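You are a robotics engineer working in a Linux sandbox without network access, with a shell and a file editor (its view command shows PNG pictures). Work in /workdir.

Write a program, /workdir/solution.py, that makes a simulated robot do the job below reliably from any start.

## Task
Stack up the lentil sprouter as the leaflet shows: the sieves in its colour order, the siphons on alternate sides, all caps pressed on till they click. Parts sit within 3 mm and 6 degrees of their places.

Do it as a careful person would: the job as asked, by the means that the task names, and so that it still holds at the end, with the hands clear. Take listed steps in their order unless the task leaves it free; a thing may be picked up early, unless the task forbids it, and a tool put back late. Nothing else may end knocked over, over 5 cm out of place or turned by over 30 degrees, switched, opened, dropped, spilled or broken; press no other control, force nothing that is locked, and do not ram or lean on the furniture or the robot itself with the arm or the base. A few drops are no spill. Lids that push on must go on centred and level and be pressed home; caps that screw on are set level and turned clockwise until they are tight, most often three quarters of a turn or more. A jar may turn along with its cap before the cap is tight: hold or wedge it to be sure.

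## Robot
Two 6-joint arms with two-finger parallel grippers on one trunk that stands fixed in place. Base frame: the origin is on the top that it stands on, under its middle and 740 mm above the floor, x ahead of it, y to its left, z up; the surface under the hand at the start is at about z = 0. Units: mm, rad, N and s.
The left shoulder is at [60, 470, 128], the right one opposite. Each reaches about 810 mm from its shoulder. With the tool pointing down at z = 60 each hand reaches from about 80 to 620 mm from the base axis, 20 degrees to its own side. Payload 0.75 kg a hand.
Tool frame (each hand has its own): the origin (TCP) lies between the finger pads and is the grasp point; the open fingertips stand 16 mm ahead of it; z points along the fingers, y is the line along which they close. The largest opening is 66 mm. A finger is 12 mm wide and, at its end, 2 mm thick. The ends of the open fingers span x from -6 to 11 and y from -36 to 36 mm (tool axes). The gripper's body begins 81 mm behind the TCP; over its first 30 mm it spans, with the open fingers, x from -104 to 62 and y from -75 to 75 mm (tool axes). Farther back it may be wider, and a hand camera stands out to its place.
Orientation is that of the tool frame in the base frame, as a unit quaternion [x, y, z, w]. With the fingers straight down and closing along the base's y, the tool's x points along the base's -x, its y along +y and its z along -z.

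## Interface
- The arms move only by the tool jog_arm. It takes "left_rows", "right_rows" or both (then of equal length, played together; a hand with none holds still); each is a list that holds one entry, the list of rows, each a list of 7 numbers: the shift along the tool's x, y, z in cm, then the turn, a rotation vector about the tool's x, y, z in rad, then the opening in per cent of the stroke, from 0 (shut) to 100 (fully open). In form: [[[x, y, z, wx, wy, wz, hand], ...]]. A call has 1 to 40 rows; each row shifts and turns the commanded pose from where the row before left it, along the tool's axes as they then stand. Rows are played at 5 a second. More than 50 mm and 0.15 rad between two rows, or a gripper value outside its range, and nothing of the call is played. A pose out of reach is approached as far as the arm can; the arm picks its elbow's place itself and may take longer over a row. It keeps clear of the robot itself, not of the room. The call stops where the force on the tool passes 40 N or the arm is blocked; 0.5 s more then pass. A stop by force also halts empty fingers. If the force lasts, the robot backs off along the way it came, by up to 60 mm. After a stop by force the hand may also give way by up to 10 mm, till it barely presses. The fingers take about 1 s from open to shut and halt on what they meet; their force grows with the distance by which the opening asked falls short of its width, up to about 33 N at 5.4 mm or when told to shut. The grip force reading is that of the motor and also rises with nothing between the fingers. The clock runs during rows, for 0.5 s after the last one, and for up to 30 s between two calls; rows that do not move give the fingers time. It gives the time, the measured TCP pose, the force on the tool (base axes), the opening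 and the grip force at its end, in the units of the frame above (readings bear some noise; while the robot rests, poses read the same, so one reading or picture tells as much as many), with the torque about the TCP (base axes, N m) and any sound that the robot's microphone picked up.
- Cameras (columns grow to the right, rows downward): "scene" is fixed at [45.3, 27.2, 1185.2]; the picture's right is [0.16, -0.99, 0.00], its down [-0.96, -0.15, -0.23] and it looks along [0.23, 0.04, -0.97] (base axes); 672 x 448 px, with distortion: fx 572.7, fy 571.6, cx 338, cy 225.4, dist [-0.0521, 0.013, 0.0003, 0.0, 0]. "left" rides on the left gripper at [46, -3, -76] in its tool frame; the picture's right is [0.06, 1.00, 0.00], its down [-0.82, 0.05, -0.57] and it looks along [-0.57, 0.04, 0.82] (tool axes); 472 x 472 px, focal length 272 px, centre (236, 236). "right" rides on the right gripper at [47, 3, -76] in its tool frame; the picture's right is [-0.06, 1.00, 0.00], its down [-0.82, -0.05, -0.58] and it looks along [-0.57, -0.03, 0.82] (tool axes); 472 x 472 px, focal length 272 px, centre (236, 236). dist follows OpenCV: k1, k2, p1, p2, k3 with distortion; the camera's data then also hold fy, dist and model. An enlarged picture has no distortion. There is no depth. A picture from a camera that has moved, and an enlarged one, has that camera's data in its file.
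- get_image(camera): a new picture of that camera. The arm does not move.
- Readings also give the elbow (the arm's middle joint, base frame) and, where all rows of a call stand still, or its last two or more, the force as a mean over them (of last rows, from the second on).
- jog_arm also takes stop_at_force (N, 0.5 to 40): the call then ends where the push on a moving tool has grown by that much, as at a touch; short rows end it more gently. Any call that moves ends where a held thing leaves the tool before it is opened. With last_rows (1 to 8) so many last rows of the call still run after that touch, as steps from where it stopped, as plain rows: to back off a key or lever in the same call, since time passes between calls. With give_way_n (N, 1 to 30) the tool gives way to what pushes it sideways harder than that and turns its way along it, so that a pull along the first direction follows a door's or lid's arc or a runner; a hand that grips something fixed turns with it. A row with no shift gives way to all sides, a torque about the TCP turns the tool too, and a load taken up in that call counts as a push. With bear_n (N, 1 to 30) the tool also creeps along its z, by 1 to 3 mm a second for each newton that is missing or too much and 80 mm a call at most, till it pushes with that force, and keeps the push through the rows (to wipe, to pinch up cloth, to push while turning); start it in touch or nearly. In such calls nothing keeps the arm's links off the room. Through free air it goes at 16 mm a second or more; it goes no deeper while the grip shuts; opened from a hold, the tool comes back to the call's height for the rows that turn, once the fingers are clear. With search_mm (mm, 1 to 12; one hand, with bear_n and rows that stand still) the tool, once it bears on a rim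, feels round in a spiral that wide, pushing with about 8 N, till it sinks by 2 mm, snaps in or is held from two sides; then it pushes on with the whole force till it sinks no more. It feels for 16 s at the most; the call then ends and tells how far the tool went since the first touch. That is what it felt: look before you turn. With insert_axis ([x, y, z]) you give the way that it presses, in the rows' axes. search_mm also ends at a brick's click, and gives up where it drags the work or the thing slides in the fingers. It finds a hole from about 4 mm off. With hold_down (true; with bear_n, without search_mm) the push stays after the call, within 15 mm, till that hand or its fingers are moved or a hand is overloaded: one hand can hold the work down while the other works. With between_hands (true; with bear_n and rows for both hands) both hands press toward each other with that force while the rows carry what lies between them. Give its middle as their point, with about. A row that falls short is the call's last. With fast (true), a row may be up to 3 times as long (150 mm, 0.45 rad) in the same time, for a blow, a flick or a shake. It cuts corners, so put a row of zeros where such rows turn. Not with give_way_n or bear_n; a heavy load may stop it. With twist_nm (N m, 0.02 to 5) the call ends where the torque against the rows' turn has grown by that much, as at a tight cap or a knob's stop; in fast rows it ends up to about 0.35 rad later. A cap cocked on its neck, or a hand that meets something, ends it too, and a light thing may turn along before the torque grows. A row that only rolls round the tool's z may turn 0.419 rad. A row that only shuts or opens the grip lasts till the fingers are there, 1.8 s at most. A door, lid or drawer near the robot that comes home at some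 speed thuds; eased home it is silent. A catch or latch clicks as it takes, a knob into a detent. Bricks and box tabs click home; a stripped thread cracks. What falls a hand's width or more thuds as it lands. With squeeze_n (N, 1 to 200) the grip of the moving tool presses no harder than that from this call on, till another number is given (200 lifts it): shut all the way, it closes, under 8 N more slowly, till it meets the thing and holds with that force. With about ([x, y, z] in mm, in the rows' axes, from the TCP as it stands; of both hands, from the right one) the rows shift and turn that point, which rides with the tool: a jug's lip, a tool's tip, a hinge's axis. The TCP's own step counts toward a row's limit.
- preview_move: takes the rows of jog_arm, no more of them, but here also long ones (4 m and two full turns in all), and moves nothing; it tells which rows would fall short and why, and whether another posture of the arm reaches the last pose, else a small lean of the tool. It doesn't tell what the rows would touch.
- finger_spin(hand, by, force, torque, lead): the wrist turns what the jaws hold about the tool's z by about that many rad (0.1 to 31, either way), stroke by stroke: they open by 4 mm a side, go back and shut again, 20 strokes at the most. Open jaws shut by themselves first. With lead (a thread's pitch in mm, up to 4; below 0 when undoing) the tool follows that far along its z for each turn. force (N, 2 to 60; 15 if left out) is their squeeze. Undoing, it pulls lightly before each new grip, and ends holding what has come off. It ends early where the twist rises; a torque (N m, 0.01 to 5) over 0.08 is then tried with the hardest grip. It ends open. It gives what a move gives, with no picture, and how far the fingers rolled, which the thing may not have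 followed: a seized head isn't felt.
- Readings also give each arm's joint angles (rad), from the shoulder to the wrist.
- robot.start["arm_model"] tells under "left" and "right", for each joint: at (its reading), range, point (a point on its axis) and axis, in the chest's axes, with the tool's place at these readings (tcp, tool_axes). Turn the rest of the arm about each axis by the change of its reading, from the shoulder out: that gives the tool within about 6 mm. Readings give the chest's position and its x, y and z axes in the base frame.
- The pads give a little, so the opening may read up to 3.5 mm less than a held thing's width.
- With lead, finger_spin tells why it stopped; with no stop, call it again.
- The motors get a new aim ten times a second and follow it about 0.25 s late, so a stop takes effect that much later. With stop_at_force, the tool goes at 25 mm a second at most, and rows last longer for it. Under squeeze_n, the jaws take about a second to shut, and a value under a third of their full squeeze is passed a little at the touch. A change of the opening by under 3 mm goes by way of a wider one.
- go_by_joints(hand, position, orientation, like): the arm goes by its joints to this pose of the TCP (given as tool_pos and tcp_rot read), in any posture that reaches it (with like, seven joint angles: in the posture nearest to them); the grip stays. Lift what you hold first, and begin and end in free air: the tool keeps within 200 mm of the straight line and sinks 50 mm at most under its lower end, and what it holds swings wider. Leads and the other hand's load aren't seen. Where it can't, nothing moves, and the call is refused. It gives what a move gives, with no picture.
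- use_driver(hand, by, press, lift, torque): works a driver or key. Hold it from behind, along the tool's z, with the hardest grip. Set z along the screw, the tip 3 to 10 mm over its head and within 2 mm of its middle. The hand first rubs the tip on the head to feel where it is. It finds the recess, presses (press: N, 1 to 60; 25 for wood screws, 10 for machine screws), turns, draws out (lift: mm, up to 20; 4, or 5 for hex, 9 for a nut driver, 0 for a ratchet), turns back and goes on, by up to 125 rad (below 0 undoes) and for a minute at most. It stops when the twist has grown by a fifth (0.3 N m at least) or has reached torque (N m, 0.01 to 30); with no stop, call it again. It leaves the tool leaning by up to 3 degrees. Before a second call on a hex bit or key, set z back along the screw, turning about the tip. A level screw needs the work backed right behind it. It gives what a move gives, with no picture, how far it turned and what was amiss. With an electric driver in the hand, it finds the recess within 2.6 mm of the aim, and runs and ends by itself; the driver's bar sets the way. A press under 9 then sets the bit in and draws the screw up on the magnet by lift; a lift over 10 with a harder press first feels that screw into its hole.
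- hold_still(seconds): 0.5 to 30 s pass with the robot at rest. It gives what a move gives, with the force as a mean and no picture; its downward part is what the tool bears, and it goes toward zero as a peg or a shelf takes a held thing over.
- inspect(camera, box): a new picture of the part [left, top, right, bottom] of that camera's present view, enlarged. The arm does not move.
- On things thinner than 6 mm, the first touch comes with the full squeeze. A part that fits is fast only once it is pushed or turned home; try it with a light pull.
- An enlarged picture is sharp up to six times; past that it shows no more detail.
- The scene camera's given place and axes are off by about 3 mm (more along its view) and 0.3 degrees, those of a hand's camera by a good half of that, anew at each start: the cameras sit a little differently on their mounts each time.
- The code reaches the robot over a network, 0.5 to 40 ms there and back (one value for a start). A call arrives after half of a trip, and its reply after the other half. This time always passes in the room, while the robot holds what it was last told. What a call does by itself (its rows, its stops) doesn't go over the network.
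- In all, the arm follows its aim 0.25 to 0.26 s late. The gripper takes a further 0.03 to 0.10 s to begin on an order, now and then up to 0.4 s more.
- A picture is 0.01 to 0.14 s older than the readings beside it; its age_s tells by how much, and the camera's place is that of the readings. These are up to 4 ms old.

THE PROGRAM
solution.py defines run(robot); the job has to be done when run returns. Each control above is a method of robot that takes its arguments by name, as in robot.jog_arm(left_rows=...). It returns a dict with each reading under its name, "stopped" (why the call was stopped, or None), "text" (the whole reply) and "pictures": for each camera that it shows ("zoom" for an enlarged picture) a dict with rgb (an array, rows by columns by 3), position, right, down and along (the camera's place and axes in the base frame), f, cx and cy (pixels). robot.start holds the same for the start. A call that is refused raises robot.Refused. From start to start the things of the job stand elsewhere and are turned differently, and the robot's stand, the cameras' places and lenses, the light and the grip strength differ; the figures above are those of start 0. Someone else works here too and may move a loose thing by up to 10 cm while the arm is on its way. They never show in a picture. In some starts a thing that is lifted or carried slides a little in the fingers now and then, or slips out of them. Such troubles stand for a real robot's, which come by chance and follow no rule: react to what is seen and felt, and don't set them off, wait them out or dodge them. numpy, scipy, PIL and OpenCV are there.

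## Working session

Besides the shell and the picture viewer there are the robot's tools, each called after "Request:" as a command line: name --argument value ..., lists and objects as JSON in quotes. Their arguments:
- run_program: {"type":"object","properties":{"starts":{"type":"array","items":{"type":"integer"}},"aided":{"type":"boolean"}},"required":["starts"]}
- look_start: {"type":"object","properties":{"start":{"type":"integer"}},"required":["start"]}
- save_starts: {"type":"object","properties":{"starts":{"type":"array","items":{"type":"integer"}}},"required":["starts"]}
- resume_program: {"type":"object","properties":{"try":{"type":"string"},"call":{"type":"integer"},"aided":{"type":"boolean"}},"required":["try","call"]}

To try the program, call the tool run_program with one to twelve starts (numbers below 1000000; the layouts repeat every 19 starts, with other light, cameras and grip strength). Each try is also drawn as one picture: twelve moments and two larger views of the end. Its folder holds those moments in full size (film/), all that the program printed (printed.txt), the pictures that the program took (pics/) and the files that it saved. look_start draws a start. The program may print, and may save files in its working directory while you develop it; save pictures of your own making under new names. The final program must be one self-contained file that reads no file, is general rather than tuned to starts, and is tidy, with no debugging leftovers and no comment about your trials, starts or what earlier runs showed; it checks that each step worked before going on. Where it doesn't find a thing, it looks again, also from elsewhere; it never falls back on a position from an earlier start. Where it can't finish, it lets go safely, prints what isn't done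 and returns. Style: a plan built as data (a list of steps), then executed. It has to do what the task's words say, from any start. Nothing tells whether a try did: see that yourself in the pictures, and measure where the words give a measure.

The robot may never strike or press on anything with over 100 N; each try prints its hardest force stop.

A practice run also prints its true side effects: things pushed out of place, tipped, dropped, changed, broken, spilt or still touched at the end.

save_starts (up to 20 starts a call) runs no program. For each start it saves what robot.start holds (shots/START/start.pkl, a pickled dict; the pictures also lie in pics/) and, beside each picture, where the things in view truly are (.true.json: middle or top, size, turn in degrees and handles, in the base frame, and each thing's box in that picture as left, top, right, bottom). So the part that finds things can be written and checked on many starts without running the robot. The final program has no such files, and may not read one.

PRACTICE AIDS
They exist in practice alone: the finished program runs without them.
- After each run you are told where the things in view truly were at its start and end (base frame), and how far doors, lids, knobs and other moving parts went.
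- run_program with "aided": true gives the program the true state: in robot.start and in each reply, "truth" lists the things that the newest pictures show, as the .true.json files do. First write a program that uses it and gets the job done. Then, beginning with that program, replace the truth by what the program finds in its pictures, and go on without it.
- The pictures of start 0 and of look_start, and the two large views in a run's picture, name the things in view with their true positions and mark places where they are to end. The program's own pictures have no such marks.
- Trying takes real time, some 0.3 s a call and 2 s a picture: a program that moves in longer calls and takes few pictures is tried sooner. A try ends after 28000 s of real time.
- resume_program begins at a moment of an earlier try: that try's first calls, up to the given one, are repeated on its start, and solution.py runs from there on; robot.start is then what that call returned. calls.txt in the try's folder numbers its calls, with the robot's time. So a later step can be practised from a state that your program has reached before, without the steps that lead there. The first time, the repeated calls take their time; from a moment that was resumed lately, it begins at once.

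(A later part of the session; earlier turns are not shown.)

```bash
cd /workdir && wc -l src/* && cat src/d_arm.py src/f_cell.py
```

```text
  101 src/a_geom.py
  185 src/b_shape.py
  265 src/c_fit.py
  232 src/d_arm.py
   87 src/e_belief.py
  280 src/f_cell.py
  260 src/g_plan.py
  332 src/h_skills.py
  309 src/i_job.py
 2051 total
# ---------------------------------------------------------------- the arms

AXES = np.array([(0, 0, 1), (0, 1, 0), (0, 1, 0), (0, 0, 1), (0, 1, 0), (0, 0, 1)], float)
LINKS = np.array([(0, 0, 0), (59.55, 0, 300), (0, 0, 200), (0, 0, 100), (0, 0, 104.8), (0, 0, 95)])
LOWEST = np.array([-2.9, -1.2, 0.36, -2.9, 0.25, -2.9])
HIGHEST = np.array([2.9, 1.17, 2.75, 2.9, 2.12, 2.9])
DOWN = np.diag([-1.0, 1.0, -1.0, 1.0])
STROKE = 66.0
TABLE = ((20, 720), (-600, 720))

# What is unknown of an arm: its joints' zeros, their bending under load, where its base
# stands, and a remainder at the tool that changes from place to place.
ZEROS, BENDING, BASE, SLACK = slice(0, 6), slice(6, 12), slice(12, 15), slice(15, 21)
SLACK_DOUBT = spread(0.8, 0.25 * DEG)
ARM_DOUBT = block_diag(spread(np.array([1.5, 1, 1]) * DEG, np.array([3.5, 2.5, 2.5]) * DEG),
                       spread(0.05 * DEG, 0.4 * DEG), np.diag([6, 6, 4]) ** 2, SLACK_DOUBT)
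LENS_DOUBT = spread((1.5, 1.5, 3), 0.25 * DEG)


def chain(joints):
    """The tool's pose and the joints' places and axes, all from the shoulder."""
    turn, place, places, axes = np.eye(3), np.zeros(3), [], []
    for axis, link, angle in zip(AXES, LINKS, joints):
        places.append(place)
        axes.append(turn @ axis)
        turn = turn @ rot(axis * angle)
        place = place + turn @ link
    return pose(place, turn), np.array(places), np.array(axes)


def unchain(tool):
    """Joint angles for a tool pose; beyond reach the elbow comes out straight."""
    x, y, z = tool[:3, 3] - LINKS[4:, 2].sum() * tool[:3, 2]
    upper, fore, kink = norm(LINKS[1]), LINKS[2:4, 2].sum(), np.arctan2(*LINKS[1, ::2])
    cosine = (x * x + y * y + z * z - upper ** 2 - fore ** 2) / (2 * upper * fore)
    elbow = np.arccos(np.clip(cosine, -1, 1))
    waist = np.arctan2(y, x)
    raised = np.arctan2(np.hypot(x, y), z) - np.arctan2(np.sin(elbow), upper / fore + np.cos(elbow))
    wrist = (rot(UP * waist) @ rot(AXES[1] * (raised + elbow))).T @ tool[:3, :3]
    return np.array([waist, raised - kink, elbow + kink, np.arctan2(wrist[1, 2], wrist[0, 2]),
                     tilt_of(wrist), np.arctan2(wrist[2, 1], -wrist[2, 0])])


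def loads(joints):
    """The hand's weight as a torque on each joint, in hand weights times 100 mm."""
    _, places, axes = chain(joints)
    arms = places[5] - places
    return (axes[:, 1] * arms[:, 0] - axes[:, 0] * arms[:, 1]) / 100


def sag_and_friction(joints):
    """How far each joint hangs from its aim, and how far to either side of that it sticks."""
    load = loads(joints)
    return (load * (0, 4.9, 2, 8, 3, 0) / 1000,
            ((2, 4.5, 3, 2, 3, 2.5) + abs(load) * (0, 3.2, 1, 2, 1, 0)) / 1000)


@cache
def hand_balls(gap):
    """Balls (centre and radius, in the tool's frame) that fill the fingers and the hand."""
    balls = [(x, side * (gap / 2 + y), 15 - back, radius)
             for side in (1, -1) for back in (0, 5, 11, 19, 29, 42)
             for radius in [0.9 + 0.17 * back]
             for x, y in ((-1.9 - 0.36 * back + radius, radius),
                          (8 + 0.19 * back - radius, 1.6 + 0.48 * back - radius))]
    balls += [(x, side * (gap / 2 + y), z, 19) for side in (1, -1)
              for x, y, z in ((-15, 15, -52), (5, 22, -52), (-12, 26, -80), (8, 26, -80))]
    balls += [(0, y, -115, 34) for y in (-40, 0, 40)]
    balls += [(40, 0, -98, 22), (-50, 0, -125, 25), (-80, 0, -112, 33), (0, 0, -160, 40)]
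    return np.array(balls)


FINGER = np.array([(8.6, -0.4, 16.4), (8.6, 2.4, 16.4), (-2.8, -0.4, 16.4), (-30, -0.4, -55),
                   (19, 22, -40), (29, 50, -55), (-45, 50, -55)])


class Arm:
    """One arm: its readings, the pose that it is told, and the errors of its model."""

    def __init__(self, cell, name, side):
        self.cell, self.name, self.side = cell, name, side
        self.shoulder = np.array([60.0, 470.0 * side, 128.0])
        self.errors = np.zeros(len(ARM_DOUBT))
        self.slot = cell.belief.enrol(self, ARM_DOUBT)
        self.opening = self.gap = STROKE
        self.load = self.grasp = None
        start = cell.robot.start
        self.joints = self.told(self.tool_in(start))
        self.lose_step()
        self.mount = inv(self.tool_in(start)) @ camera_of(start["pictures"][name])
        self.lens = Body(cell.belief, self.mount, twice(self.mount) @ LENS_DOUBT @ twice(self.mount).T, self)

    @property
    def other(self):
        return next(arm for arm in self.cell.arms if arm is not self)

    def tool_in(self, reply):
        return pose(reply[self.name + "_tool_pos"],
                    Rotation.from_quat(reply[self.name + "_tcp_rot"]).as_matrix())

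    def told(self, tool):
        """The joint angles that the robot itself links with a tool pose."""
        return unchain(shifted(tool, -self.shoulder))

    def nominal(self, joints):
        return shifted(chain(joints)[0], self.shoulder)

    def tool_at(self, joints):
        """Where the tool truly is at these readings."""
        bent = joints + self.errors[ZEROS] + self.errors[BENDING] * loads(joints)
        return nudged(shifted(self.nominal(bent), self.errors[BASE]), self.errors[SLACK])

    def joints_for(self, tool):
        """The readings at which the tool truly has this pose."""
        bent = self.told(shifted(nudged(tool, -self.errors[SLACK]), -self.errors[BASE]))
        joints = bent - self.errors[ZEROS]
        return joints - self.errors[BENDING] * loads(joints)

    @property
    def frame(self):
        return self.tool_at(self.joints)

    def rates(self):
        tool, places, axes = chain(self.joints + self.errors[ZEROS])
        by_joint = np.vstack([np.cross(axes, tool[:3, 3] - places).T, axes.T])
        rates = np.zeros((6, len(self.cell.belief.doubt)))
        rates[:, self.slot] = np.c_[by_joint, by_joint * loads(self.joints), np.eye(6, 3), np.eye(6)]
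        return rates

    def correct(self, step):
        self.errors += step

    def note(self, tool):
        """Takes in a reading of the tool's pose."""
        joints = self.told(tool)
        way = norm((joints - self.joints) * (400, 400, 300, 200, 200, 100))
        kept = np.exp(-way / 2000 - (way / 200) ** 2)
        self.errors[SLACK] *= kept
        self.cell.belief.fade(self.slot[SLACK], kept, SLACK_DOUBT)
        self.joints = joints

    def balls(self, joints, gap):
        """Balls that fill the hand and, after them, the arm."""
        places, hand = chain(joints + self.errors[ZEROS])[1], hand_balls(round(gap))
        upper_arm = rot(UP * joints[0]) @ rot(AXES[1] * joints[1]) @ UP * LINKS[1, 2]
        limbs = self.shoulder + self.errors[BASE] + np.vstack([
            np.linspace(places[4], places[2], 7), np.linspace(upper_arm, 0, 5, endpoint=False)])
        return np.c_[np.vstack([apply(self.tool_at(joints), hand[:, :3]), limbs]),
                     np.r_[hand[:, 3], np.full(len(limbs), 42)]]

    def line(self, *tools):
        """Joint angles along straight lines through these tool poses."""
        path = [self.joints_for(tools[0])]
        for start, end in zip(tools, tools[1:]):
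            step = offset(end, start)
            count = int(norm(step * (1, 1, 1, 200, 200, 200)) / 15) + 1
            path += [self.joints_for(nudged(start, step * k / count)) for k in range(1, count + 1)]
        return path

    def aims_along(self, path, pace):
        """One aim a row that takes the joints along path in spite of sag and friction."""
        path = np.array([self.joints, *path])
        path = np.vstack([np.linspace(a, b, 5) for a, b in zip(path, path[1:])])
        tools = [chain(joints)[0] for joints in path]
        steps = np.array([offset(b, a) for a, b in zip(tools, tools[1:])])
        lengths = np.max([norm(steps[:, :3], axis=1), 300 * norm(steps[:, 3:], axis=1),
                          280 * abs(np.diff(path, axis=0)).max(1)], axis=0)
        marks = np.r_[0, np.cumsum(lengths + 1e-9)]
        speeds = [0.35, 0.7, *np.ones(max(0, int(np.ceil(marks[-1] / pace - 2.2)))), 0.7, 0.35, 0.1]
        lead = self.told(self.aim) - self.joints + sag_and_friction(self.joints)[0]
        aims, last = [self.told(self.aim)], self.joints
        for mark in np.cumsum(speeds) / sum(speeds) * marks[-1]:
            joints = np.array([np.interp(mark, marks, angles) for angles in path.T])
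            sag, friction = sag_and_friction(joints)
            stuck = np.clip(lead, -friction - 0.004, friction + 0.004) * np.exp(-30 * abs(joints - last))
            lead = np.clip(lead + 4 * (joints - last),
                           np.minimum(-friction, stuck), np.maximum(friction, stuck))
            step = offset(chain(joints - sag + lead)[0], chain(aims[-1])[0])
            count = 1 + int(max(norm(step[:3]) / 48, norm(step[3:]) / 0.145))
            aims += list(np.linspace(aims[-1], joints - sag + lead, count + 1)[1:])
            last = joints
        return aims[1:]

    def play(self, aims, **options):
        """Sends joint aims as rows, rounded as the robot rounds them."""
        for first in range(0, len(aims), 40):
            rows = []
            for joints in aims[first:first + 40]:
                step = inv(self.aim) @ self.nominal(joints)
                shift, turn = np.round(step[:3, 3] / 10, 2), np.round(rotvec(step), 4)
                self.aim = self.aim @ pose(10 * shift, rot(turn))
                rows.append([float(v) for v in (*shift, *turn, 100 * self.opening / STROKE)])
            reply = self.cell.call("jog_arm", **{self.name + "_rows": [rows]}, **options)
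            if options or reply["stopped"] or any("out of reach" in key for key in reply):
                for arm in self.cell.arms:
                    arm.lose_step()
            if not options and (reply["stopped"] or abs(self.joints - joints).max() > 0.15):
                raise Trouble(f"the {self.name} arm stopped short")
        return reply

    def follow(self, path, pace=36.0):
        return self.play(self.aims_along(path, pace))

    def move(self, *tools, pace=12.0):
        return self.follow(self.line(self.frame, *tools)[1:], pace)

    def grip(self, opening):
        rows = int(abs(opening - self.gap) / 12) + 3
        self.opening = opening
        return self.play([self.told(self.aim)] * rows)

    def lose_step(self):
        """After a stop the robot picks the commanded pose itself; this is a guess at it."""
        self.aim = self.nominal(self.joints - sag_and_friction(self.joints)[0])
        self.in_step = False

    def get_in_step(self):
        """Makes the robot's commanded pose known again; needs free air round the hand."""
        if self.in_step:
            return
        self.lose_step()
        self.cell.call("go_by_joints", hand=self.name, position=self.aim[:3, 3].tolist(),
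                       orientation=Rotation.from_matrix(self.aim[:3, :3]).as_quat().tolist())
        self.in_step = True

    def posture(self, bearing, radius, height, lean=0.0, roll=0.0):
        """Joint angles by degrees toward the other arm, reach, height, outward lean and roll."""
        turn = rot(AXES[1] * -lean * DEG) @ DOWN[:3, :3] @ rot(UP * roll * self.side * DEG)
        return unchain(flat(0, 0, 0, -self.side * bearing * DEG)
                       @ pose((radius, 0, height - self.shoulder[2]), turn))


# ---------------------------------------------------------------- looking

class Fingertips:
    """The edges of the fingers that their own camera sees; it stands in for a Shape."""

    EDGES = (((7, 0, 15.8), (-0.9, 0, 15.8), (0, -1, 0)),
             ((-2.44, 0.15, 14.3), (-14.9, 3.6, -20.2), (0, -1, 0)),
             ((8.16, 1.98, 14.8), (12.72, 13.43, -9.2), (1, 0, 0)))

    def __init__(self, gap):
        self.gap = gap
        self.solids = self.opaque = [self]

    def outline(self, _):
        pieces = [np.array(np.broadcast_arrays(np.linspace(a, b, 16) + (0, self.gap / 2, 0),
                                               unit(np.subtract(b, a)), out)) * (1, side, 1)
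                  for a, b, out in self.EDGES for side in (1, -1)]
        return np.concatenate(pieces, axis=1)

    @staticmethod
    def tint(_):
        return -unit(np.ones(3))

    @staticmethod
    def hides(points, *_):
        return np.zeros(len(points), bool)


ON_TABLE = spread((6, 6, 0.2), (0.002, 0.002, 0.1))


def slots_along_y(view, frame):
    """Above zero if a sieve's slots run along its y axis, below zero if along its x axis."""
    ticks = np.arange(-28, 28, 0.5)
    points = apply(frame, np.dstack(np.meshgrid(ticks, ticks, [5.0])))
    hidden = ~view.sees(points.reshape(-1, 3)).reshape(points.shape[:2])
    if view.scale(frame[:3, 3]) < 1.2 or hidden.mean() > 0.35:
        return 0.0
    grey = np.log(sample(view.rgb, view.pixels(points)).mean(2) + 25)
    sharp, blurred = (cv2.GaussianBlur(grey, (0, 0), width) for width in (0.7, 1.6))
    fine = np.ma.array(sharp - blurred, mask=hidden)
    across, along = (np.ma.median(fine, axis)[hidden.mean(axis) < 0.5].std() for axis in (0, 1))
    return (across - along) / (across + along + 0.01)


class Cell:
    """The robot and what it has seen of the table."""

    def __init__(self, robot):
        self.robot, self.belief = robot, Belief()
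        self.overview = robot.start["pictures"]["scene"]
        self.lens = Body(self.belief, camera_of(self.overview), spread(4, 0.35 * DEG))
        self.arms = [Arm(self, "left", 1), Arm(self, "right", -1)]
        self.things = []
        self.stack = []
        self.lost = []          # things that were not, or did not stay, where they were seen
        self.clicked = False
        self.leeway = 0.0       # the share of the usual margins that moves may use up

    def allow_less_room(self):
        self.leeway = min(self.leeway + 0.45, 0.9)

    def call(self, name, **arguments):
        reply = getattr(self.robot, name)(**arguments)
        for arm in self.arms:
            arm.note(arm.tool_in(reply))
            arm.gap = reply[arm.name + "_finger_gap"]
        for sound in re.findall("snap|pop", reply.get("heard", "")):
            self.clicked = sound == "snap"
        return reply

    def all_of(self, shape):
        return [thing for thing in self.things if thing.shape is shape]

    def view_from(self, arm):
        view = View(self.robot.get_image(camera=arm.name)["pictures"][arm.name], arm.lens)
        view.balls = arm.other.balls(arm.other.joints, arm.other.gap)
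        if arm.lens.merit < 3 and arm.gap > STROKE - 2:
            tips = Body(self.belief, np.eye(4), spread(0.05, 0.001), arm, Fingertips(arm.gap))
            arm.lens.merit += self.measure(view, tips).support
        for side in (1, -1):
            pixels = view.pixels(apply(arm.frame, (FINGER + (0, arm.gap / 2, 0)) * (1, side, 1)))
            cv2.fillConvexPoly(view.blocked, cv2.convexHull(np.round(pixels).astype(np.int32)), 1)
        return view

    def zoom(self, point, scale):
        """The scene camera's view round a point, with about scale pixels to a millimetre."""
        whole = View(self.overview, self.lens)
        size = np.array(whole.blocked.shape[::-1])
        half = size / 2 * np.clip(whole.scale(point) / scale, 1 / 6, 1)
        aside = whole.pixels(point) - whole.centre
        bent = 1 + self.overview.get("dist", [0])[0] * min(norm(aside / whole.focal), 1) ** 2
        middle = np.clip(whole.centre + aside * bent, half, size - half)
        box = np.r_[middle - half, middle + half].round(1).tolist()
        view = View(self.robot.inspect(camera="scene", box=box)["pictures"]["zoom"], self.lens)
        view.balls = np.vstack([arm.balls(arm.joints, arm.gap) for arm in self.arms])
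        return view

    def tiles(self):
        """Enlarged views that together show as much of the table as the scene camera can."""
        spots = np.array(list(itertools.product(*[spaced(low + 60, high - 60, 40)
                                                  for low, high in TABLE], [20])))
        whole = View(self.overview, self.lens)
        spots = spots[whole.shows(whole.pixels(spots), 20)]
        while len(spots):
            pixels = whole.pixels(spots)
            inner = np.outer([whole.scale(spot) for spot in spots], (250, 150))
            within = (abs(pixels[:, None] - pixels) < inner[:, None]).all(2)
            best = (within.sum(1) * within[:, pixels.sum(1).argmin()]).argmax()
            yield self.zoom(spots[best], 1.1)
            spots = spots[~within[best]]

    def covers(self, view, frame, but=None):
        """The things that may stand between the camera and a pose."""
        ray = unit(view.eye - frame[:3, 3])
        return [(thing.shape.screens, thing.frame) for thing in self.things if thing is not but
                and norm(np.cross(thing.place - frame[:3, 3], ray)) < 1.8 * thing.shape.girth + 90]

    def share_in_sight(self, view, thing):
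        return contour(view, thing.shape, thing.frame, self.covers(view, thing.frame, thing))[3]

    def sight(self, view, thing, slack=0.0):
        """Looks for a thing near its expected pose; slack is a further doubt of that pose."""
        doubt = self.belief.between(thing, view.lens)[1] + spread(0.2, 0.15 * DEG) + slack
        view.camera = view.lens.frame
        self.claim_rims(view, but=thing)
        return locate(view, thing.shape, thing.frame, doubt, self.covers(view, thing.frame, thing))

    def claim_rims(self, view, but):
        """Marks the bright rims of the topmost and of a held tray, which other outlines cling to."""
        view.claimed[:] = 0
        for tray in self.all_of(TRAY):
            if tray is not but and (tray.hand or tray in self.carriers()[-1:]):
                for pixel in np.round(view.pixels(contour(view, TRAY, tray.frame)[0])).astype(int):
                    cv2.circle(view.claimed, pixel.tolist(), 2, 0.7, -1)

    def measure(self, view, thing, enough=0.55):
        """Learns from a thing's outline if enough of it shows where it is expected."""
        found = self.sight(view, thing)
        if found.support > enough:
            trust = found.support ** 2
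            self.belief.absorb(self.belief.between(thing, view.lens)[0], offset(found.pose, thing.frame),
                               trust * found.information, trust * found.pull)
            view.camera = view.lens.frame
        return found

    def track(self, view, things, slack):
        """Measures the first of things that may, all as one, have moved by about slack."""
        thing = things[0]
        turn = twice(thing.hand.frame) if thing.hand else np.eye(6)
        still = self.sight(view, thing).support
        if still < 0.9 and thing.shape.girth * view.scale(thing.place) > 16 \
                and self.sight(view, thing, turn @ slack @ turn.T).support > max(still + 0.1, 0.6):
            trace("moved", thing.shape.name, still)
            self.belief.loosen(things, slack)
            self.measure(view, thing)
        return self.review(view, [thing]).get(thing, Fit(thing.frame))

    def tell_ends_apart(self, view, thing, found):
        """Turns a thing's pose round if its marks match better that way."""
        turn = flat(0, 0, 0, thing.shape.period)
        if thing.shape in SIEVES.values():
            evidence = slots_along_y(view, found.pose)
        else:
            other = found.pose @ turn
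            evidence = found.share * (found.detail - fit(
                view, thing.shape, other, spread(0.3, 0.3 * DEG), (), other, 1).detail)
        thing.facing += evidence * view.scale(thing.place) ** 2
        if thing.facing < 0:
            thing.local, thing.facing = thing.local @ turn, -thing.facing

    def review(self, view, things=None):
        """Measures these things, or all that the picture should show well; returns the fits."""
        shares = {thing: view.sees(apply(thing.frame, thing.shape.skin)).mean()
                  for thing in things or self.loose() + self.carriers()[-1:]}
        fits = {}
        for thing in sorted(shares, key=lambda thing: -shares[thing] * len(thing.shape.skin)):
            if shares[thing] > (0 if things else 0.6) and view.scale(thing.place) > 0.5:
                fits[thing] = found = self.measure(view, thing, 0.5 if things else 0.7)
                if found.support > 0.7 and thing.shape.period and thing in self.loose():
                    self.tell_ends_apart(view, thing, found)
        return fits

    def take_stock(self, view):
        """Forgets the loose things that the picture shows to be gone, and looks for missing ones."""
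        fits = self.review(view)
        for thing in self.loose():
            if thing in fits and fits[thing].support < 0.5 and self.share_in_sight(view, thing) > 0.7:
                self.forget(thing)
        self.discover([view])
        show("stock")

    def forget(self, thing):
        trace("forget", thing.shape.name, thing.place)
        thing.pass_to(None)
        self.things.remove(thing)
        self.lost.append(thing)

    def lost_at(self, shape):
        return [thing.place for thing in self.lost if thing.shape is shape]

    def carriers(self):
        """The parts of the stack on which others are set, from the bottom up."""
        return [thing for thing in self.stack if thing.shape in (PAN, TRAY, LID)]

    def loose(self):
        return [thing for thing in self.things
                if thing.shape is not LEAFLET and not thing.hand and thing not in self.stack]

    def missing(self):
        return [shape for shape, count in PARTS.items() if len(self.all_of(shape)) < count]

    def ruled_out(self, shape, frame):
        """Whether something else stands there, or such a part was twice seen there in vain."""
        standing = FIXTURES + [(thing.shape, thing.frame) for thing in self.loose() + self.stack]
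        return sum(norm(place - frame[:3, 3]) < 25 for place in self.lost_at(shape)) > 1 or any(
            norm(at[:2, 3] - frame[:2, 3]) < 0.7 * (other.girth + shape.girth) + 20 * (other not in PARTS)
            for other, at in standing)

    def sightings(self, view, shape, guesses):
        """The merit and the pose, relative to the camera, of each guess that proves right."""
        for guess in guesses:
            rates = lever(guess[:3, 3] - view.eye) @ view.lens.rates()
            found = locate(view, shape, guess, ON_TABLE / 3 + rates @ self.belief.doubt @ rates.T,
                           self.covers(view, guess))
            merit = found.support * found.share ** 0.4
            part_of_another = shape.colour == "green" and found.overrun > 0.15
            if merit > shape.likeness and colour_of(found.colour) == shape.colour and not part_of_another:
                yield merit, inv(view.camera) @ found.pose

    def discover(self, views, height=0.0):
        """Looks all over these pictures for the parts that are missing."""
        sightings = []
        for view, shape in itertools.product(views, self.missing()):
            view.camera = view.lens.frame
            guesses = [guess for guess in likely_places(view, shape, PARTS[shape] + 4, height)
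                       if not self.ruled_out(shape, guess) and view.scale(guess[:3, 3]) > 0.6]
            sightings += [(*sighting, view, shape) for sighting in self.sightings(view, shape, guesses)]
        for _, seen, view, shape in sorted(sightings, key=lambda sighting: -sighting[0]):
            view.camera = view.lens.frame
            frame = view.camera @ seen
            ray = frame[:3, 3] - view.eye
            frame = flat(*(view.eye + ray * (height - view.eye[2]) / ray[2]), yaw_of(frame))
            if shape in self.missing() and not self.ruled_out(shape, frame):
                self.add(view, shape, frame, ON_TABLE)

    def add(self, view, shape, frame, doubt):
        self.things.append(Body(self.belief, frame, doubt, shape=shape))
        self.review(view, self.things[-1:])
        trace("add", shape.name, frame[:3, 3])

    def discover_leaflet(self, view):
        """The leaflet leans back somewhere along the far side of the table."""
        facing_robot = flat(0, 0, 0, -90 * DEG) @ pose(turn=rot((60 * DEG, 0, 0)))
        doubt = spread((50, 110, 3), np.array([0.3, 1, 6]) * DEG)
        found = locate(view, LEAFLET, shifted(facing_robot, (TABLE[0][1] - 110, 60, 140)), doubt)
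        if found.support > 0.6 and found.share > 0.35:
            self.add(view, LEAFLET, found.pose, spread(4, DEG))


def read_panel(view, frame, level):
    """A sieve's colour and whether its siphon is on the right; None if that is unclear.

    The leaflet has three rows of five panels, and every second one from the third on adds a
    sieve: it shows in the panel's list of parts and again in the drawing.
    """
    row, column = divmod(2 + 2 * level, 5)
    points = apply(frame, np.dstack(np.meshgrid(80 * column - 200 + np.arange(80),
                                                117.6 - 86.4 * row - np.arange(44), [0])))
    panel = hue_of(sample(view.rgb, view.pixels(points)))
    panel -= np.median(panel, axis=(0, 1))
    listed, drawing = panel[3:14, 33:52].reshape(-1, 2), panel[22:]
    hue = listed[np.argsort(-norm(listed, axis=1))[:30]].mean(0)
    drawn = (norm(drawing, axis=2) > norm(hue) / 2) & (unit(drawing) @ unit(hue) > 0.93)
    if norm(hue) < 0.13 or drawn.sum() < 40 or not view.sees(points[::4, 10:71:4].reshape(-1, 3)).all():
        return None
    colour = max(SIEVES, key=lambda name: hue @ unit(np.subtract(COLOURS[name][0], COLOURS["white"][0])))
    return colour, np.median(np.nonzero(drawn)[1]) < 40
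```

```bash
cd /workdir && cat src/g_plan.py src/i_job.py; cat dev/x3.py dev/main.py dev/mk.sh
```

```text
# ---------------------------------------------------------------- grasps and ways

PAD = np.array([2.5, 0.0, 9.0])
LEANS = np.arange(-48, 49, 8) * DEG
LIFT = 65.0                         # the length of the straight way to and from a grasp
TAKING, LETTING_GO = 17.0, 7.0      # how much wider than a thing the fingers then open
AWKWARD = 9.0                       # the cost of a route at which a detour is considered


def walls(cell):
    """The table stands in a corner; its walls may begin just beyond the outermost things."""
    far, left = np.max([(740, 610), *[thing.place[:2] + thing.shape.girth + 60 for thing in cell.things
                                      if thing.shape is not LEAFLET]], axis=0)
    return [(WALL, flat(far + 1000, 0)), (WALL, flat(0, left + 1000)), (WALL, flat(0, -1680))]


class Obstacles:
    """What an arm must keep clear of."""

    def __init__(self, arm, without=(), extra=(), leeway=0.0):
        bodies = [TABLE_TOP, *FIXTURES, *walls(arm.cell), *extra]
        bodies += [(thing.shape, thing.frame) for thing in arm.cell.things
                   if thing.hand is not arm and thing not in without]
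        self.hulls = np.vstack([shape.hull for shape, _ in bodies]).T[..., None]
        self.backs = np.array([inv(frame) for shape, frame in bodies for _ in shape.hull])
        self.arm, self.leeway = arm, max(leeway, arm.cell.leeway)

    def room(self, balls):
        """The free distance round each ball."""
        x, y, z = (self.backs[:, :3, :3] @ balls[:, :3].T + self.backs[:, :3, 3:]).transpose(1, 0, 2)
        centre, _, long, wide, inner, bottom, outer, top = self.hulls
        dx, dy = abs(x - centre) - long, abs(y) - wide
        radius = np.hypot(np.maximum(dx, 0), np.maximum(dy, 0)) + np.minimum(np.maximum(dx, dy), 0)
        aside = np.maximum(radius - outer, np.where(inner > FILLED, inner - radius, FILLED))
        above = np.maximum(z - top, bottom - z)
        apart = np.hypot(np.maximum(aside, 0), np.maximum(above, 0))
        return (apart + np.minimum(np.maximum(aside, above), 0)).min(0) - balls[:, 3]

    def cost(self, tool, gap, away):
        """How awkward it is to come to a tool pose from that far away; infinite if impossible."""
        ends = np.array([self.arm.joints_for(tool), self.arm.joints_for(shifted(tool, away))])
        slack = np.minimum(ends - LOWEST, HIGHEST - ends).min(0)
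        if slack.min() < -0.1 * self.leeway or np.ptp(ends, axis=0).max() > 1.2 + self.leeway:
            return np.inf
        balls = np.vstack([self.arm.balls(joints, min(gap, STROKE)) for joints in ends])
        spare = (self.room(balls) / (1.5 + 0.25 * balls[:, 3])).min()
        if spare < 1 - self.leeway:
            return np.inf
        return 3 / spare ** 2 + 3 * np.exp(-slack / (0.1, 0.1, 0.25, 0.1, 0.1, 0.1)).sum() \
            + 0.05 * ends[0, 5] ** 2

    def best_grasps(self, frame, options, away, spare):
        """For each family the cost and its cheapest grasp at frame, the fingers open by spare."""
        best = {}
        for grasp in options:
            cost = self.cost(frame @ grasp.tool, grasp.width + spare, away)
            if cost < best.get(grasp.family, [np.inf])[0]:
                best[grasp.family] = cost, grasp
        return best


@dataclass(eq=False)
class Grasp:
    tool: np.ndarray        # in the thing's frame
    width: float
    family: tuple           # grasps of one family differ only by a symmetry of the thing
    cost: float


@cache
def grasps(shape, from_below=False):
    if shape is TRAY:
        holds = [((x, y, 30), 3, turn + half, cost) for side in (1, -1) for half in (0, 180)
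                 for x, y, turn, cost in ((0, side * 41.1, 0, 0), (25, side * 41.1, 0, 0.8),
                                          (-25, side * 41.1, 0, 0.8), (side * 58.6, 0, 90, 0.5))]
    elif shape is LID:
        holds = [((HANDLE_X, 0, 22), width, turn + half, cost) for half in (0, 180)
                 for width, turn, cost in ((13.5, 90, 0), (35, 0, 1.5))]
    elif shape is FUNNEL:
        holds = [((0, 0, 6), 50, 0, 0) if from_below else ((0, 0, 39.5), 12, 0, 0)]
    elif shape in (CAP, VENT):
        holds = [((0, 0, 13 if shape is CAP else 11.5), 2 * shape.girth, 0, 0)]
    else:
        holds = [((0, 0, 16.5), 12, turn, 0) for turn in range(0, 180, 20)]
    upright = np.eye(4) if from_below else DOWN
    return [Grasp(way @ flat(*point, turn * DEG) @ upright @ pose(turn=rot((0, -lean, 0))) @ pose(-PAD),
                  width, (index, lean), cost + ((lean + 4 * DEG) / (26 * DEG)) ** 2)
            for index, (point, width, turn, cost) in enumerate(holds)
            for way in shape.turns for lean in LEANS]


@dataclass
class Route:
    """One arm's share in bringing a thing somewhere."""

    cost: float = np.inf
    arm: Arm = None
    grasp: Grasp = None
    target: np.ndarray = None


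def cheapest(routes):
    return min(routes, key=lambda route: route.cost, default=Route())


def joined(arm, takes, puts, target):
    """The best route that takes a thing with one of takes and leaves it with one of puts."""
    return cheapest([Route(grasp.cost + cost + puts[family][0], arm, grasp, target)
                     for family, (cost, grasp) in takes.items() if family in puts])


def direct_route(cell, thing, source, target, rise, extra=()):
    routes, options = [], grasps(thing.shape, target[2, 2] < 0)
    for arm in cell.arms:
        obstacles = Obstacles(arm, [thing], extra)
        puts = obstacles.best_grasps(target, options, UP * rise, LETTING_GO)
        fitting = [grasp for grasp in options if grasp.family in puts]
        routes.append(joined(arm, obstacles.best_grasps(source, fitting, UP * LIFT, TAKING), puts, target))
    return cheapest(routes)


def free_poses(cell, thing):
    """Poses for a thing on free parts of the table, those handiest for both arms first."""
    spots = np.array(list(itertools.product(range(120, 480, 20), range(-400, 401, 20))), float)
    room = np.full(len(spots), 60.0)
    for shape, frame in FIXTURES + [(t.shape, t.frame) for t in cell.things if t is not thing]:
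        apart = norm(spots[:, None] - apply(frame, shape.skin)[:, :2], axis=2).min(1)
        room = np.minimum(room, apart - norm(thing.shape.skin[:, :2], axis=1).max())
        room[norm(spots - frame[:2, 3], axis=1) < shape.girth] = 0
    reach = np.max([norm(spots - arm.shoulder[:2], axis=1) for arm in cell.arms], axis=0)
    from_stack = norm(spots - cell.stack[0].place[:2], axis=1)
    chosen = []
    for index in np.argsort(reach - 2 * room - np.minimum(from_stack, 200)):
        if room[index] > 10 and all(norm(spots[index] - spot) > 70 for spot in chosen):
            chosen.append(spots[index])
    yaws = yaw_of(cell.stack[0].frame) + np.arange(0, 2 * np.pi / thing.shape.ways, np.pi / 2)
    return [flat(*spot, 0, yaw) for spot in chosen for yaw in yaws]


def relay_route(cell, thing, target, rise):
    """The best route to a free place from which the thing can then be taken to target."""
    best = Route()
    for stop in free_poses(cell, thing):
        route = direct_route(cell, thing, thing.frame, stop, LIFT)
        if route.cost < best.cost:
            route.cost += direct_route(cell, thing, stop, target, rise).cost
            best = cheapest([best, route])
        if best.cost < AWKWARD:
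            break
    return best


def between_balls(some, others):
    return (norm(some[:, None, :3] - others[:, :3], axis=2) - some[:, 3:] - others[:, 3]).min()


def hand_over_routes(giver, thing, takes, target, rise):
    """The giver's and the taker's routes that turn a thing over between their hands.

    takes holds the giver's possible grasps; the taker comes from the thing's other end.
    """
    taker, from_below = giver.other, target[2, 2] < 0
    giving, taking = Obstacles(giver, [thing]), Obstacles(taker, [thing])
    puts = taking.best_grasps(target, grasps(thing.shape, from_below), UP * rise, LETTING_GO)
    given = [grasp for grasp in grasps(thing.shape, not from_below) if grasp.family in takes]
    taken = [grasp for grasp in grasps(thing.shape, from_below) if grasp.family in puts]
    toward_giver = np.array([0, giver.side, 0])
    turn = rot((np.pi / 2 * giver.side * (-1 if from_below else 1), 0, 0))
    pairs = [(Route(), Route())]
    for place in itertools.product((170, 230), (-50, 0, 50), (300, 380, 460)):
        meeting = pose(place, turn)
        gives = giving.best_grasps(meeting, given, toward_giver * LIFT, TAKING)
        first = joined(giver, takes, gives, meeting)
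        second = joined(taker, taking.best_grasps(meeting, taken, -toward_giver * LIFT, TAKING), puts, target)
        if first.arm and second.arm:
            hands = [arm.balls(arm.joints_for(meeting @ grasp.tool), STROKE)
                     for arm, grasp in ((giver, gives[first.grasp.family][1]), (taker, second.grasp))]
            if between_balls(*[balls[balls[:, 3] > 15] for balls in hands]) > 40:
                pairs.append((first, second))
    return min(pairs, key=lambda pair: pair[0].cost + pair[1].cost)


def lookouts(arm, sights, busy, slant):
    """Two postures from which an arm's camera sees each group of points in sights.

    They look past the busy balls, about slant off the upright and as nearly crosswise as can be.
    """
    obstacles, points = Obstacles(arm), np.vstack(sights)
    middle = (points.min(0) + points.max(0)) / 2
    toward = np.arctan2(*(middle - arm.shoulder)[1::-1])
    camera_to_tool = pose(turn=rot((0, 20 * DEG, 0))) @ pose(-arm.mount[:3, 3])
    best = {}
    for bearing, flatter, farther, roll in itertools.product(
            np.arange(-90, 91, 15) * DEG, (0, 10, -10, 20), (0, 45, 110), (0, 50, -50, 100, -100)):
        tool = flat(*middle, toward + bearing) @ pose(turn=rot((0, -slant - flatter * DEG, 0))) \
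            @ DOWN @ flat(0, 0, -200 - farther, roll * DEG) @ camera_to_tool
        cost, so_far = (flatter / 11) ** 2 + farther / 40, best.get(bearing, [np.inf])[0]
        if cost > so_far or (cost := cost + obstacles.cost(tool, STROKE, 0 * UP)) >= so_far:
            continue
        joints, eye = arm.joints_for(tool), apply(tool, arm.mount[:3, 3])
        cost += sum(4 * behind_balls(busy[0], sight, eye).mean() for sight in sights)
        if cost < so_far and between_balls(arm.balls(joints, STROKE), np.vstack(busy)) > 30:
            best[bearing] = cost, joints
    if not best:
        raise Trouble(f"the {arm.name} hand has no place to look from")
    pair = min(itertools.combinations_with_replacement(best, 2),
               key=lambda two: best[two[0]][0] + best[two[1]][0] + 8 * np.cos(two[0] - two[1]) ** 2)
    trace("lookouts", [(round(b / DEG), round(best[b][0], 1)) for b in pair])
    return [best[bearing][1] for bearing in sorted(pair, key=lambda bearing: -best[bearing][0])]


def detours(arm, goal):
    """Postures by way of which an arm might get to goal: drawn in, raised or strewn about."""
    vias = []
    for joints in (arm.joints, goal):
        tool = arm.tool_at(joints)
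        inward = unit((arm.shoulder - tool[:3, 3]) * (1, 1, 0))
        beside = [arm.joints_for(shifted(tool, inward * back + UP * up))
                  for back in (0, 50, 120, 220) for up in (0, 40, 100, 170, 240) if back or up]
        vias += [via for via in beside if abs(via - joints).max() < 2]
    strewn = np.random.default_rng(0).normal((0, -0.2, 0.1, 0, 0, 0), 0.3, (30, 6))
    return np.clip([*vias, *np.linspace(arm.joints, goal, 30) + strewn], LOWEST, HIGHEST)


def way_to(arm, goal):
    """Joint waypoints that bring an arm and its load to goal, clear of everything."""
    obstacles, fence = Obstacles(arm), arm.other.balls(arm.other.joints, arm.other.gap)
    load = apply(arm.load.local, arm.load.shape.skin) if arm.load else np.zeros((0, 3))

    def room(joints):
        balls = np.vstack([arm.balls(joints, max(arm.gap, arm.opening)),
                           np.c_[apply(arm.tool_at(joints), load), np.zeros(len(load))]])
        return min(obstacles.room(balls).min(), between_balls(balls, fence))

    def free(joints):
        return room(joints) > min(22 - 16 * obstacles.leeway,
                                  *[spare - 3 + 40 * abs(joints - end).max() for end, spare in ends])

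    @cache
    def clear(a, b):
        count = int((abs(nodes[b] - nodes[a]) * (25, 25, 25, 12, 12, 7)).max()) + 2
        return all(map(free, np.linspace(nodes[a], nodes[b], count)))

    ends = [(joints, room(joints)) for joints in (arm.joints, goal)]
    nodes = np.array([arm.joints, goal, *filter(free, detours(arm, goal))])
    lengths = norm((nodes[:, None] - nodes) * (2, 2, 2, 1, 1, 0.3), axis=2) + 0.2
    for _ in range(600):
        left, onward = dijkstra(lengths, indices=1, return_predecessors=True)
        if left[0] == np.inf:
            break
        way = [0]
        while way[-1] != 1 and clear(way[-1], onward[way[-1]]):
            way.append(onward[way[-1]])
        if way[-1] == 1:
            return list(nodes[way[1:]])
        lengths[onward[way[-1]], way[-1]] = np.inf
    arm.cell.allow_less_room()
    raise Trouble(f"there is no clear way for the {arm.name} arm")


# ---------------------------------------------------------------- fitting a part

SEEN = 0.45     # the support of its outline below which the stack counts as lost from sight
SEAT_PLAY = spread((0.7, 0.7, 0.2), (0.15 * DEG, 0.15 * DEG, 0.6 * DEG))


@dataclass
class Step:
    what: str
    shape: Shape
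    seat: np.ndarray            # the part's pose on the pan, tray or lid that carries it
    entry: float                # the height over the seat at which the part can first touch
    clicks: bool = False
    slant: float = 48 * DEG     # how far from upright it is best watched
    lead_in: float = 0.0        # how far along x from its seat it is best put into the tray
    drop: float = -0.5          # how far over its seat it is let go; below zero it is leant on

    @property
    def rise(self):
        return self.entry + 22


def likeliest_aside(failures):
    """Where a part should go in, if it has not at these places beside its supposed seat."""
    grid = np.array(list(itertools.product(*[np.arange(-4, 4.1, 0.5)] * 2, [0])))
    chance = np.exp(-np.hypot(norm(grid, axis=1), 1))
    for failure in failures:
        chance *= 1 - 0.8 * np.exp(-(norm(grid - failure, axis=1) / 1.8) ** 2)
    return grid[chance.argmax()]


class Fitting:
    """One arm fits the part that it holds while the other hand's camera watches."""

    TRIES = 8

    def __init__(self, arm, step):
        self.arm, self.step, self.cell = arm, step, arm.cell
        self.thing, self.base, self.pan = arm.load, arm.cell.carriers()[-1], arm.cell.stack[0]
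        self.lookouts, self.aside = [], np.zeros(3)

    @property
    def target(self):
        return self.base.frame @ self.step.seat

    @property
    def clicked(self):
        return self.step.clicks and self.cell.clicked

    def over(self, height):
        lead_in = self.step.lead_in * (height > 2 * FOOT)
        return shifted(self.target @ flat(lead_in, 0) @ inv(self.thing.local), UP * height + self.aside)

    def misfit(self):
        """The part's way aside from its seat, and how far its highest point is above it."""
        skin = self.thing.shape.skin
        gaps = apply(self.thing.frame, skin) - apply(self.target, skin)
        trace("misfit", offset(self.thing.frame, self.target) / (1, 1, 1, DEG, DEG, DEG), gaps[:, 2].max().round(1), truth_of(self.thing, self.base))
        return gaps.mean(0) * (1, 1, 0), gaps[:, 2].max()

    def is_within(self, height):
        beside, above = self.misfit()
        return norm(beside) < 6 and above < height

    def check_base(self, view, slack):
        stack = sorted(self.cell.stack, key=lambda thing: thing is not self.base)
        found = self.cell.track(view, stack, slack)
        if self.cell.share_in_sight(view, self.base) > 0.4:
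            self.base.merit = found.support
            if found.support < SEEN:
                show("nobase")
                raise Trouble("the stack is not where it was seen")
        if self.base is not self.pan and self.cell.share_in_sight(view, self.pan) > 0.15:
            self.cell.measure(view, self.pan, 0.65)

    def allow_for_jolt(self):
        """A touch may have shifted the stack, and made it lean within the play of its trays."""
        self.cell.belief.loosen(self.cell.stack, PUSHED / 50)
        if self.base is not self.pan:
            self.cell.belief.loosen(self.cell.stack[1:], PUSHED / 50)

    def change_lookout(self):
        self.lookouts.reverse()
        return look_from(self.arm.other, self.lookouts[-1])

    def look(self, view):
        """Measures the part in free air, and its carrier."""
        self.check_base(view, PUSHED / 16)
        check_hold(self.arm, view)
        show("look")
        trace("", self.misfit()[1])

    def look_in_touch(self):
        """Measures the part while it may be pushed askew in the fingers."""
        self.cell.belief.loosen([self.thing], play_between_pads(self.thing, 0.7, 2 * DEG))
        look_at_load(self.arm)
        check_hold(self.arm, self.cell.view_from(self.arm.other))
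        show("touch")

    def bring(self):
        arm, step = self.arm, self.step
        if arm.side * (arm.frame[1, 3] - self.base.place[1]) < -40:
            go_home(arm)
        line_up(arm, self.target, UP * step.rise)
        postures = [arm.joints_for(self.over(height)) for height in (step.entry + 10, 0, step.rise + 30)]
        busy = [arm.balls(joints, arm.gap) for joints in (*postures, arm.joints)]
        sights = [apply(shifted(self.target, UP * (step.entry + 10)), self.thing.shape.skin),
                  apply(self.base.frame, self.base.shape.solids[0].rings[0][::9])]
        self.lookouts = lookouts(arm.other, sights, busy, step.slant)
        self.allow_for_jolt()
        self.check_base(self.change_lookout(), PUSHED)
        show("base")
        travel(arm, arm.joints_for(self.over(step.rise)))

    def aim(self):
        """Brings the part to just above where it goes in, watched from two sides."""
        arm = self.arm
        look_at_load(arm)
        self.look(self.cell.view_from(arm.other))
        if Obstacles(arm, leeway=0.9).cost(self.over(0), arm.gap, 0 * UP) == np.inf:
            raise Trouble(f"the {self.thing.shape.name} has slid too far in the fingers")
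        arm.move(self.over(self.step.entry + 10))
        self.look(self.change_lookout())
        settle(arm, self.over(self.step.entry + 3), (1, 3))

    def sink(self):
        """Lowers the part until it rests; tells whether it has gone into its seat."""
        if self.step.lead_in:
            self.arm.move(self.over(self.step.entry - 9), pace=3)
            self.look_in_touch()
            if self.misfit()[1] > self.step.entry - 3:
                return False
            settle(self.arm, self.over(FOOT + 4), (1.5, 3), tries=2)
        for _ in range(2):
            if not self.is_within(self.step.drop + 2):
                self.arm.move(self.over(self.step.drop - 1), pace=3)
            if self.clicked:
                return True
        self.look_in_touch()
        return self.is_within(0.65 * FOOT)

    def press(self, force):
        """Bears straight down with that force, then eases off."""
        arm = self.arm
        reply = arm.play([arm.told(arm.aim)] * 10, bear_n=force, insert_axis=(-arm.frame[2, :3]).tolist())
        trace("press", force, reply.get("heard"), reply[arm.name + "_force"])
        arm.get_in_step()
        arm.move(arm.frame)

    def press_with_fingertips(self):
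        """Pushes on the top of a cap that stands on its peg, until it is heard to click."""
        arm, top = self.arm, self.thing.shape.skin[:, 2].max()
        tip = (PAD[0] - np.clip(20 * arm.frame[2, 0], -4, 4), 0, FINGER[0, 2])
        ready = shifted(arm.frame, apply(self.target, UP * (top + 3)) - apply(arm.frame, tip))
        clear = arm.frame
        arm.grip(0)
        for force in (12, 18, 26):
            if not self.clicked:
                settle(arm, ready, (1, 2))
                self.press(force)
                arm.move(shifted(arm.frame, UP * 10))
        arm.move(clear)

    def straighten(self):
        """Steers the seated part to its place over the pan, so that the trays' play does not add up.

        A sieve lies loose and cannot draw its tray along, so it goes to the middle of its bed.
        """
        self.aside = (self.pan.place - self.base.place) * (1, 1, 0) * (not self.step.lead_in)
        trace("lean", -self.aside, self.misfit()[0] - self.aside)
        if norm(self.misfit()[0] - self.aside) > 1:
            settle(self.arm, self.over(self.step.drop), (0.8, 3), tries=2)
            self.cell.belief.loosen(self.cell.stack[1:] or [self.pan], PUSHED / 25)
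            self.cell.belief.tie(self.thing, self.base, self.step.seat, spread((1.2, 1.2, 9), 9 * DEG))

    def check_seat(self):
        """Makes sure that the part, free of the fingers, sits in its seat."""
        for look in (lambda: self.cell.view_from(self.arm.other), self.change_lookout):
            self.cell.belief.loosen([self.thing], spread((1.5, 1.5, 2), 2 * DEG))
            self.cell.review(look(), [self.thing])
            show("end")
            if self.is_within(0.6 * FOOT):
                return
        raise Trouble(f"the {self.thing.shape.name} does not sit level in its place")

    def release(self):
        """Presses the part home if it is a cap, and lets go of it."""
        if self.step.clicks and not self.clicked:
            self.press(14)
        self.straighten()
        let_go(self.arm, UP * (self.step.entry + 25))
        if self.step.clicks and not self.clicked:
            self.press_with_fingertips()
        if not self.clicked:
            self.check_seat()
            if self.step.clicks:
                raise Trouble(f"the {self.thing.shape.name} was not heard to click")
        self.allow_for_jolt()
        self.cell.belief.tie(self.thing, self.base, self.step.seat, SEAT_PLAY)
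        self.thing.merit = 1.0
        self.cell.stack.append(self.thing)

    def carry_out(self):
        self.bring()
        failures, self.cell.clicked = [], False
        while len(failures) < self.TRIES:
            self.aim()
            if self.sink():
                return self.release()
            beside, above = self.misfit()
            failures.append(beside)
            self.aside = likeliest_aside(failures)
            trace("RETRY", self.aside)
            self.arm.move(shifted(self.arm.frame, UP * max(self.step.entry + 16 - above, 10)))
            self.allow_for_jolt()
            self.cell.belief.loosen([self.thing], play_between_pads(self.thing, 0.7, 2 * DEG))
        raise Trouble(f"the {self.thing.shape.name} would not go into its place")


# ---------------------------------------------------------------- the job

ATTEMPTS = 7


def make_plan(levels):
    """The leaflet's steps. The pan's x axis points to the robot's right, a tray's to its siphon."""
    plan, facing_right = [], True
    for level, (colour, on_right) in enumerate(levels, 1):
        turn = 0 if on_right == facing_right else np.pi
        plan += [
            Step(f"tray {level}", TRAY, flat(0, 0, RIM - FOOT, turn), FOOT),
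            Step(f"{colour} sieve", SIEVES[colour], flat(BED_X, 0, FLOOR), RIM - FLOOR,
                 lead_in=3, drop=2),
            Step(f"siphon cap {level}", CAP, flat(SIPHON_X, 0, FLOOR), SIPHON_TOP - FLOOR, clicks=True)]
        facing_right = on_right
    return plan + [
        Step("lid", LID, flat(0, 0, RIM - FOOT), FOOT),
        Step("funnel", FUNNEL, flat(COLLAR_X, 0, COLLAR_TOP + FUNNEL_NECK) @ DOWN,
             FUNNEL_TIP - FUNNEL_NECK, slant=62 * DEG),
        Step("vent cap", VENT, flat(VENT_X, 0, LID_TOP), VENT_TOP - LID_TOP, clicks=True)]


def draw_back(arm):
    """Gets a hand out from among the things after its work was broken off."""
    balls = arm.balls(arm.joints, arm.gap)
    if between_balls(balls, arm.other.balls(arm.other.joints, arm.other.gap)) < 30 and not arm.load:
        arm.move(shifted(arm.frame, (0, arm.side * LIFT, 0)))
    elif Obstacles(arm).room(balls).min() < 25:
        for up in (50, 30, 15):
            if arm.joints_for(shifted(arm.frame, UP * up))[2] > LOWEST[2] - 0.1:
                arm.move(shifted(arm.frame, UP * up))
                break


def clear_hands(cell):
    """Leaves both hands empty and in free air."""
    for arm in cell.arms:
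        if arm.load and arm.gap < 0.4 * arm.grasp.width:
            cell.forget(arm.load)
            arm.load = None
        draw_back(arm)
    if cell.stack and cell.carriers()[-1].merit < SEEN:
        find_stack(cell)
    for arm in cell.arms:
        if arm.load:
            go_home(arm.other)
            put_aside(arm)


def persist(cell, action, *arguments):
    """Does an action, clearing up and starting it afresh whenever it runs into trouble."""
    for attempt in range(1, ATTEMPTS + 1):
        try:
            if attempt > 1:
                clear_hands(cell)
            return action(cell, *arguments)
        except (Trouble, cell.robot.Refused, np.linalg.LinAlgError) as trouble:
            trace("TROUBLE", trouble)
            if attempt == ATTEMPTS:
                raise Trouble(trouble) from trouble


def do_step(cell, step):
    Fitting(fetch(cell, step), step).carry_out()
    cell.leeway = 0.0


def withdraw(cell):
    clear_hands(cell)
    for arm in cell.arms:
        go_home(arm)


def run(robot):
    cell, plan = Cell(robot), None
    try:
        plan = make_plan(persist(cell, study_leaflet))
        persist(cell, survey)
        while plan:
            persist(cell, do_step, plan[0])
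            del plan[0]
        print("The sprouter is stacked up.")
    except Trouble as trouble:
        undone = ", ".join(step.what for step in plan) if plan else "the whole stack"
        print(f"Stopped, as {trouble}. Not done: {undone}.")
    try:
        persist(cell, withdraw)
    except Trouble as trouble:
        print(f"The hands are not clear, as {trouble}.")
def run(robot):
    cell=Cell(robot);arm=cell.arms[0];go_home(cell.arms[1]);go_home(arm)
    def pv(j):
        st=inv(arm.aim)@arm.nominal(j)
        return robot.preview_move(left_rows=[[[*map(float,st[:3,3]/10),*map(float,rotvec(st)),60.]]])
    r=pv(arm.posture(54,135,15,-22,-100));print({k:v for k,v in r.items() if k=='text'},list(r))
    print(pv(arm.posture(54,235,15,-22,0))['text'])
    print(pv(np.array([-0.859,-0.15,2.58,0.058,1.15,0.11]))['text'],arm.nominal(np.array([-0.859,-0.15,2.58,0.058,1.15,0.11])))
    print(arm.told(pose([139.3,361.2,53.6],Rotation.from_quat([0.338,0.919,0.071,-0.19]).as_matrix())))
LAST=18
import traceback
_call=Cell.call
def call(s,name,**kw):
    r=_call(s,name,**kw)
    if r.get('heard') or r['stopped']: trace('REPLY',r.get('heard'),r['stopped'])
    return r
Cell.call=call
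def run(robot):
    keep_journal()
    cell,st=begin(robot)
    try:
        if st is None:
            levels=persist(cell,study_leaflet);trace(levels);persist(cell,survey);k0=0
        else: k0,levels=st
        plan=make_plan(levels)
        for k in range(k0,min(LAST,len(plan))):
            checkpoint(cell,(k,levels));trace('STEP',plan[k].what,REC[0].log[-1][2]['time'],round(time.process_time()))
            persist(cell,do_step,plan[k])
        trace('DONE')
    except Trouble as e: trace('GAVE UP',e)
    except Exception: trace('CRASH',traceback.format_exc())
    try: persist(cell,withdraw)
    except Exception: trace('CRASH',traceback.format_exc())
    finally: REC[0].save()
#!/bin/bash
# mk.sh main.py [run call]
cd /workdir; { cat src/*.py; if [ -n "$2" ]; then echo "RESUME=('$2',$3)"; else echo "RESUME=None"; fi; cat dev/rec.py $1; } > solution.py; python3 -c "import solution"
```

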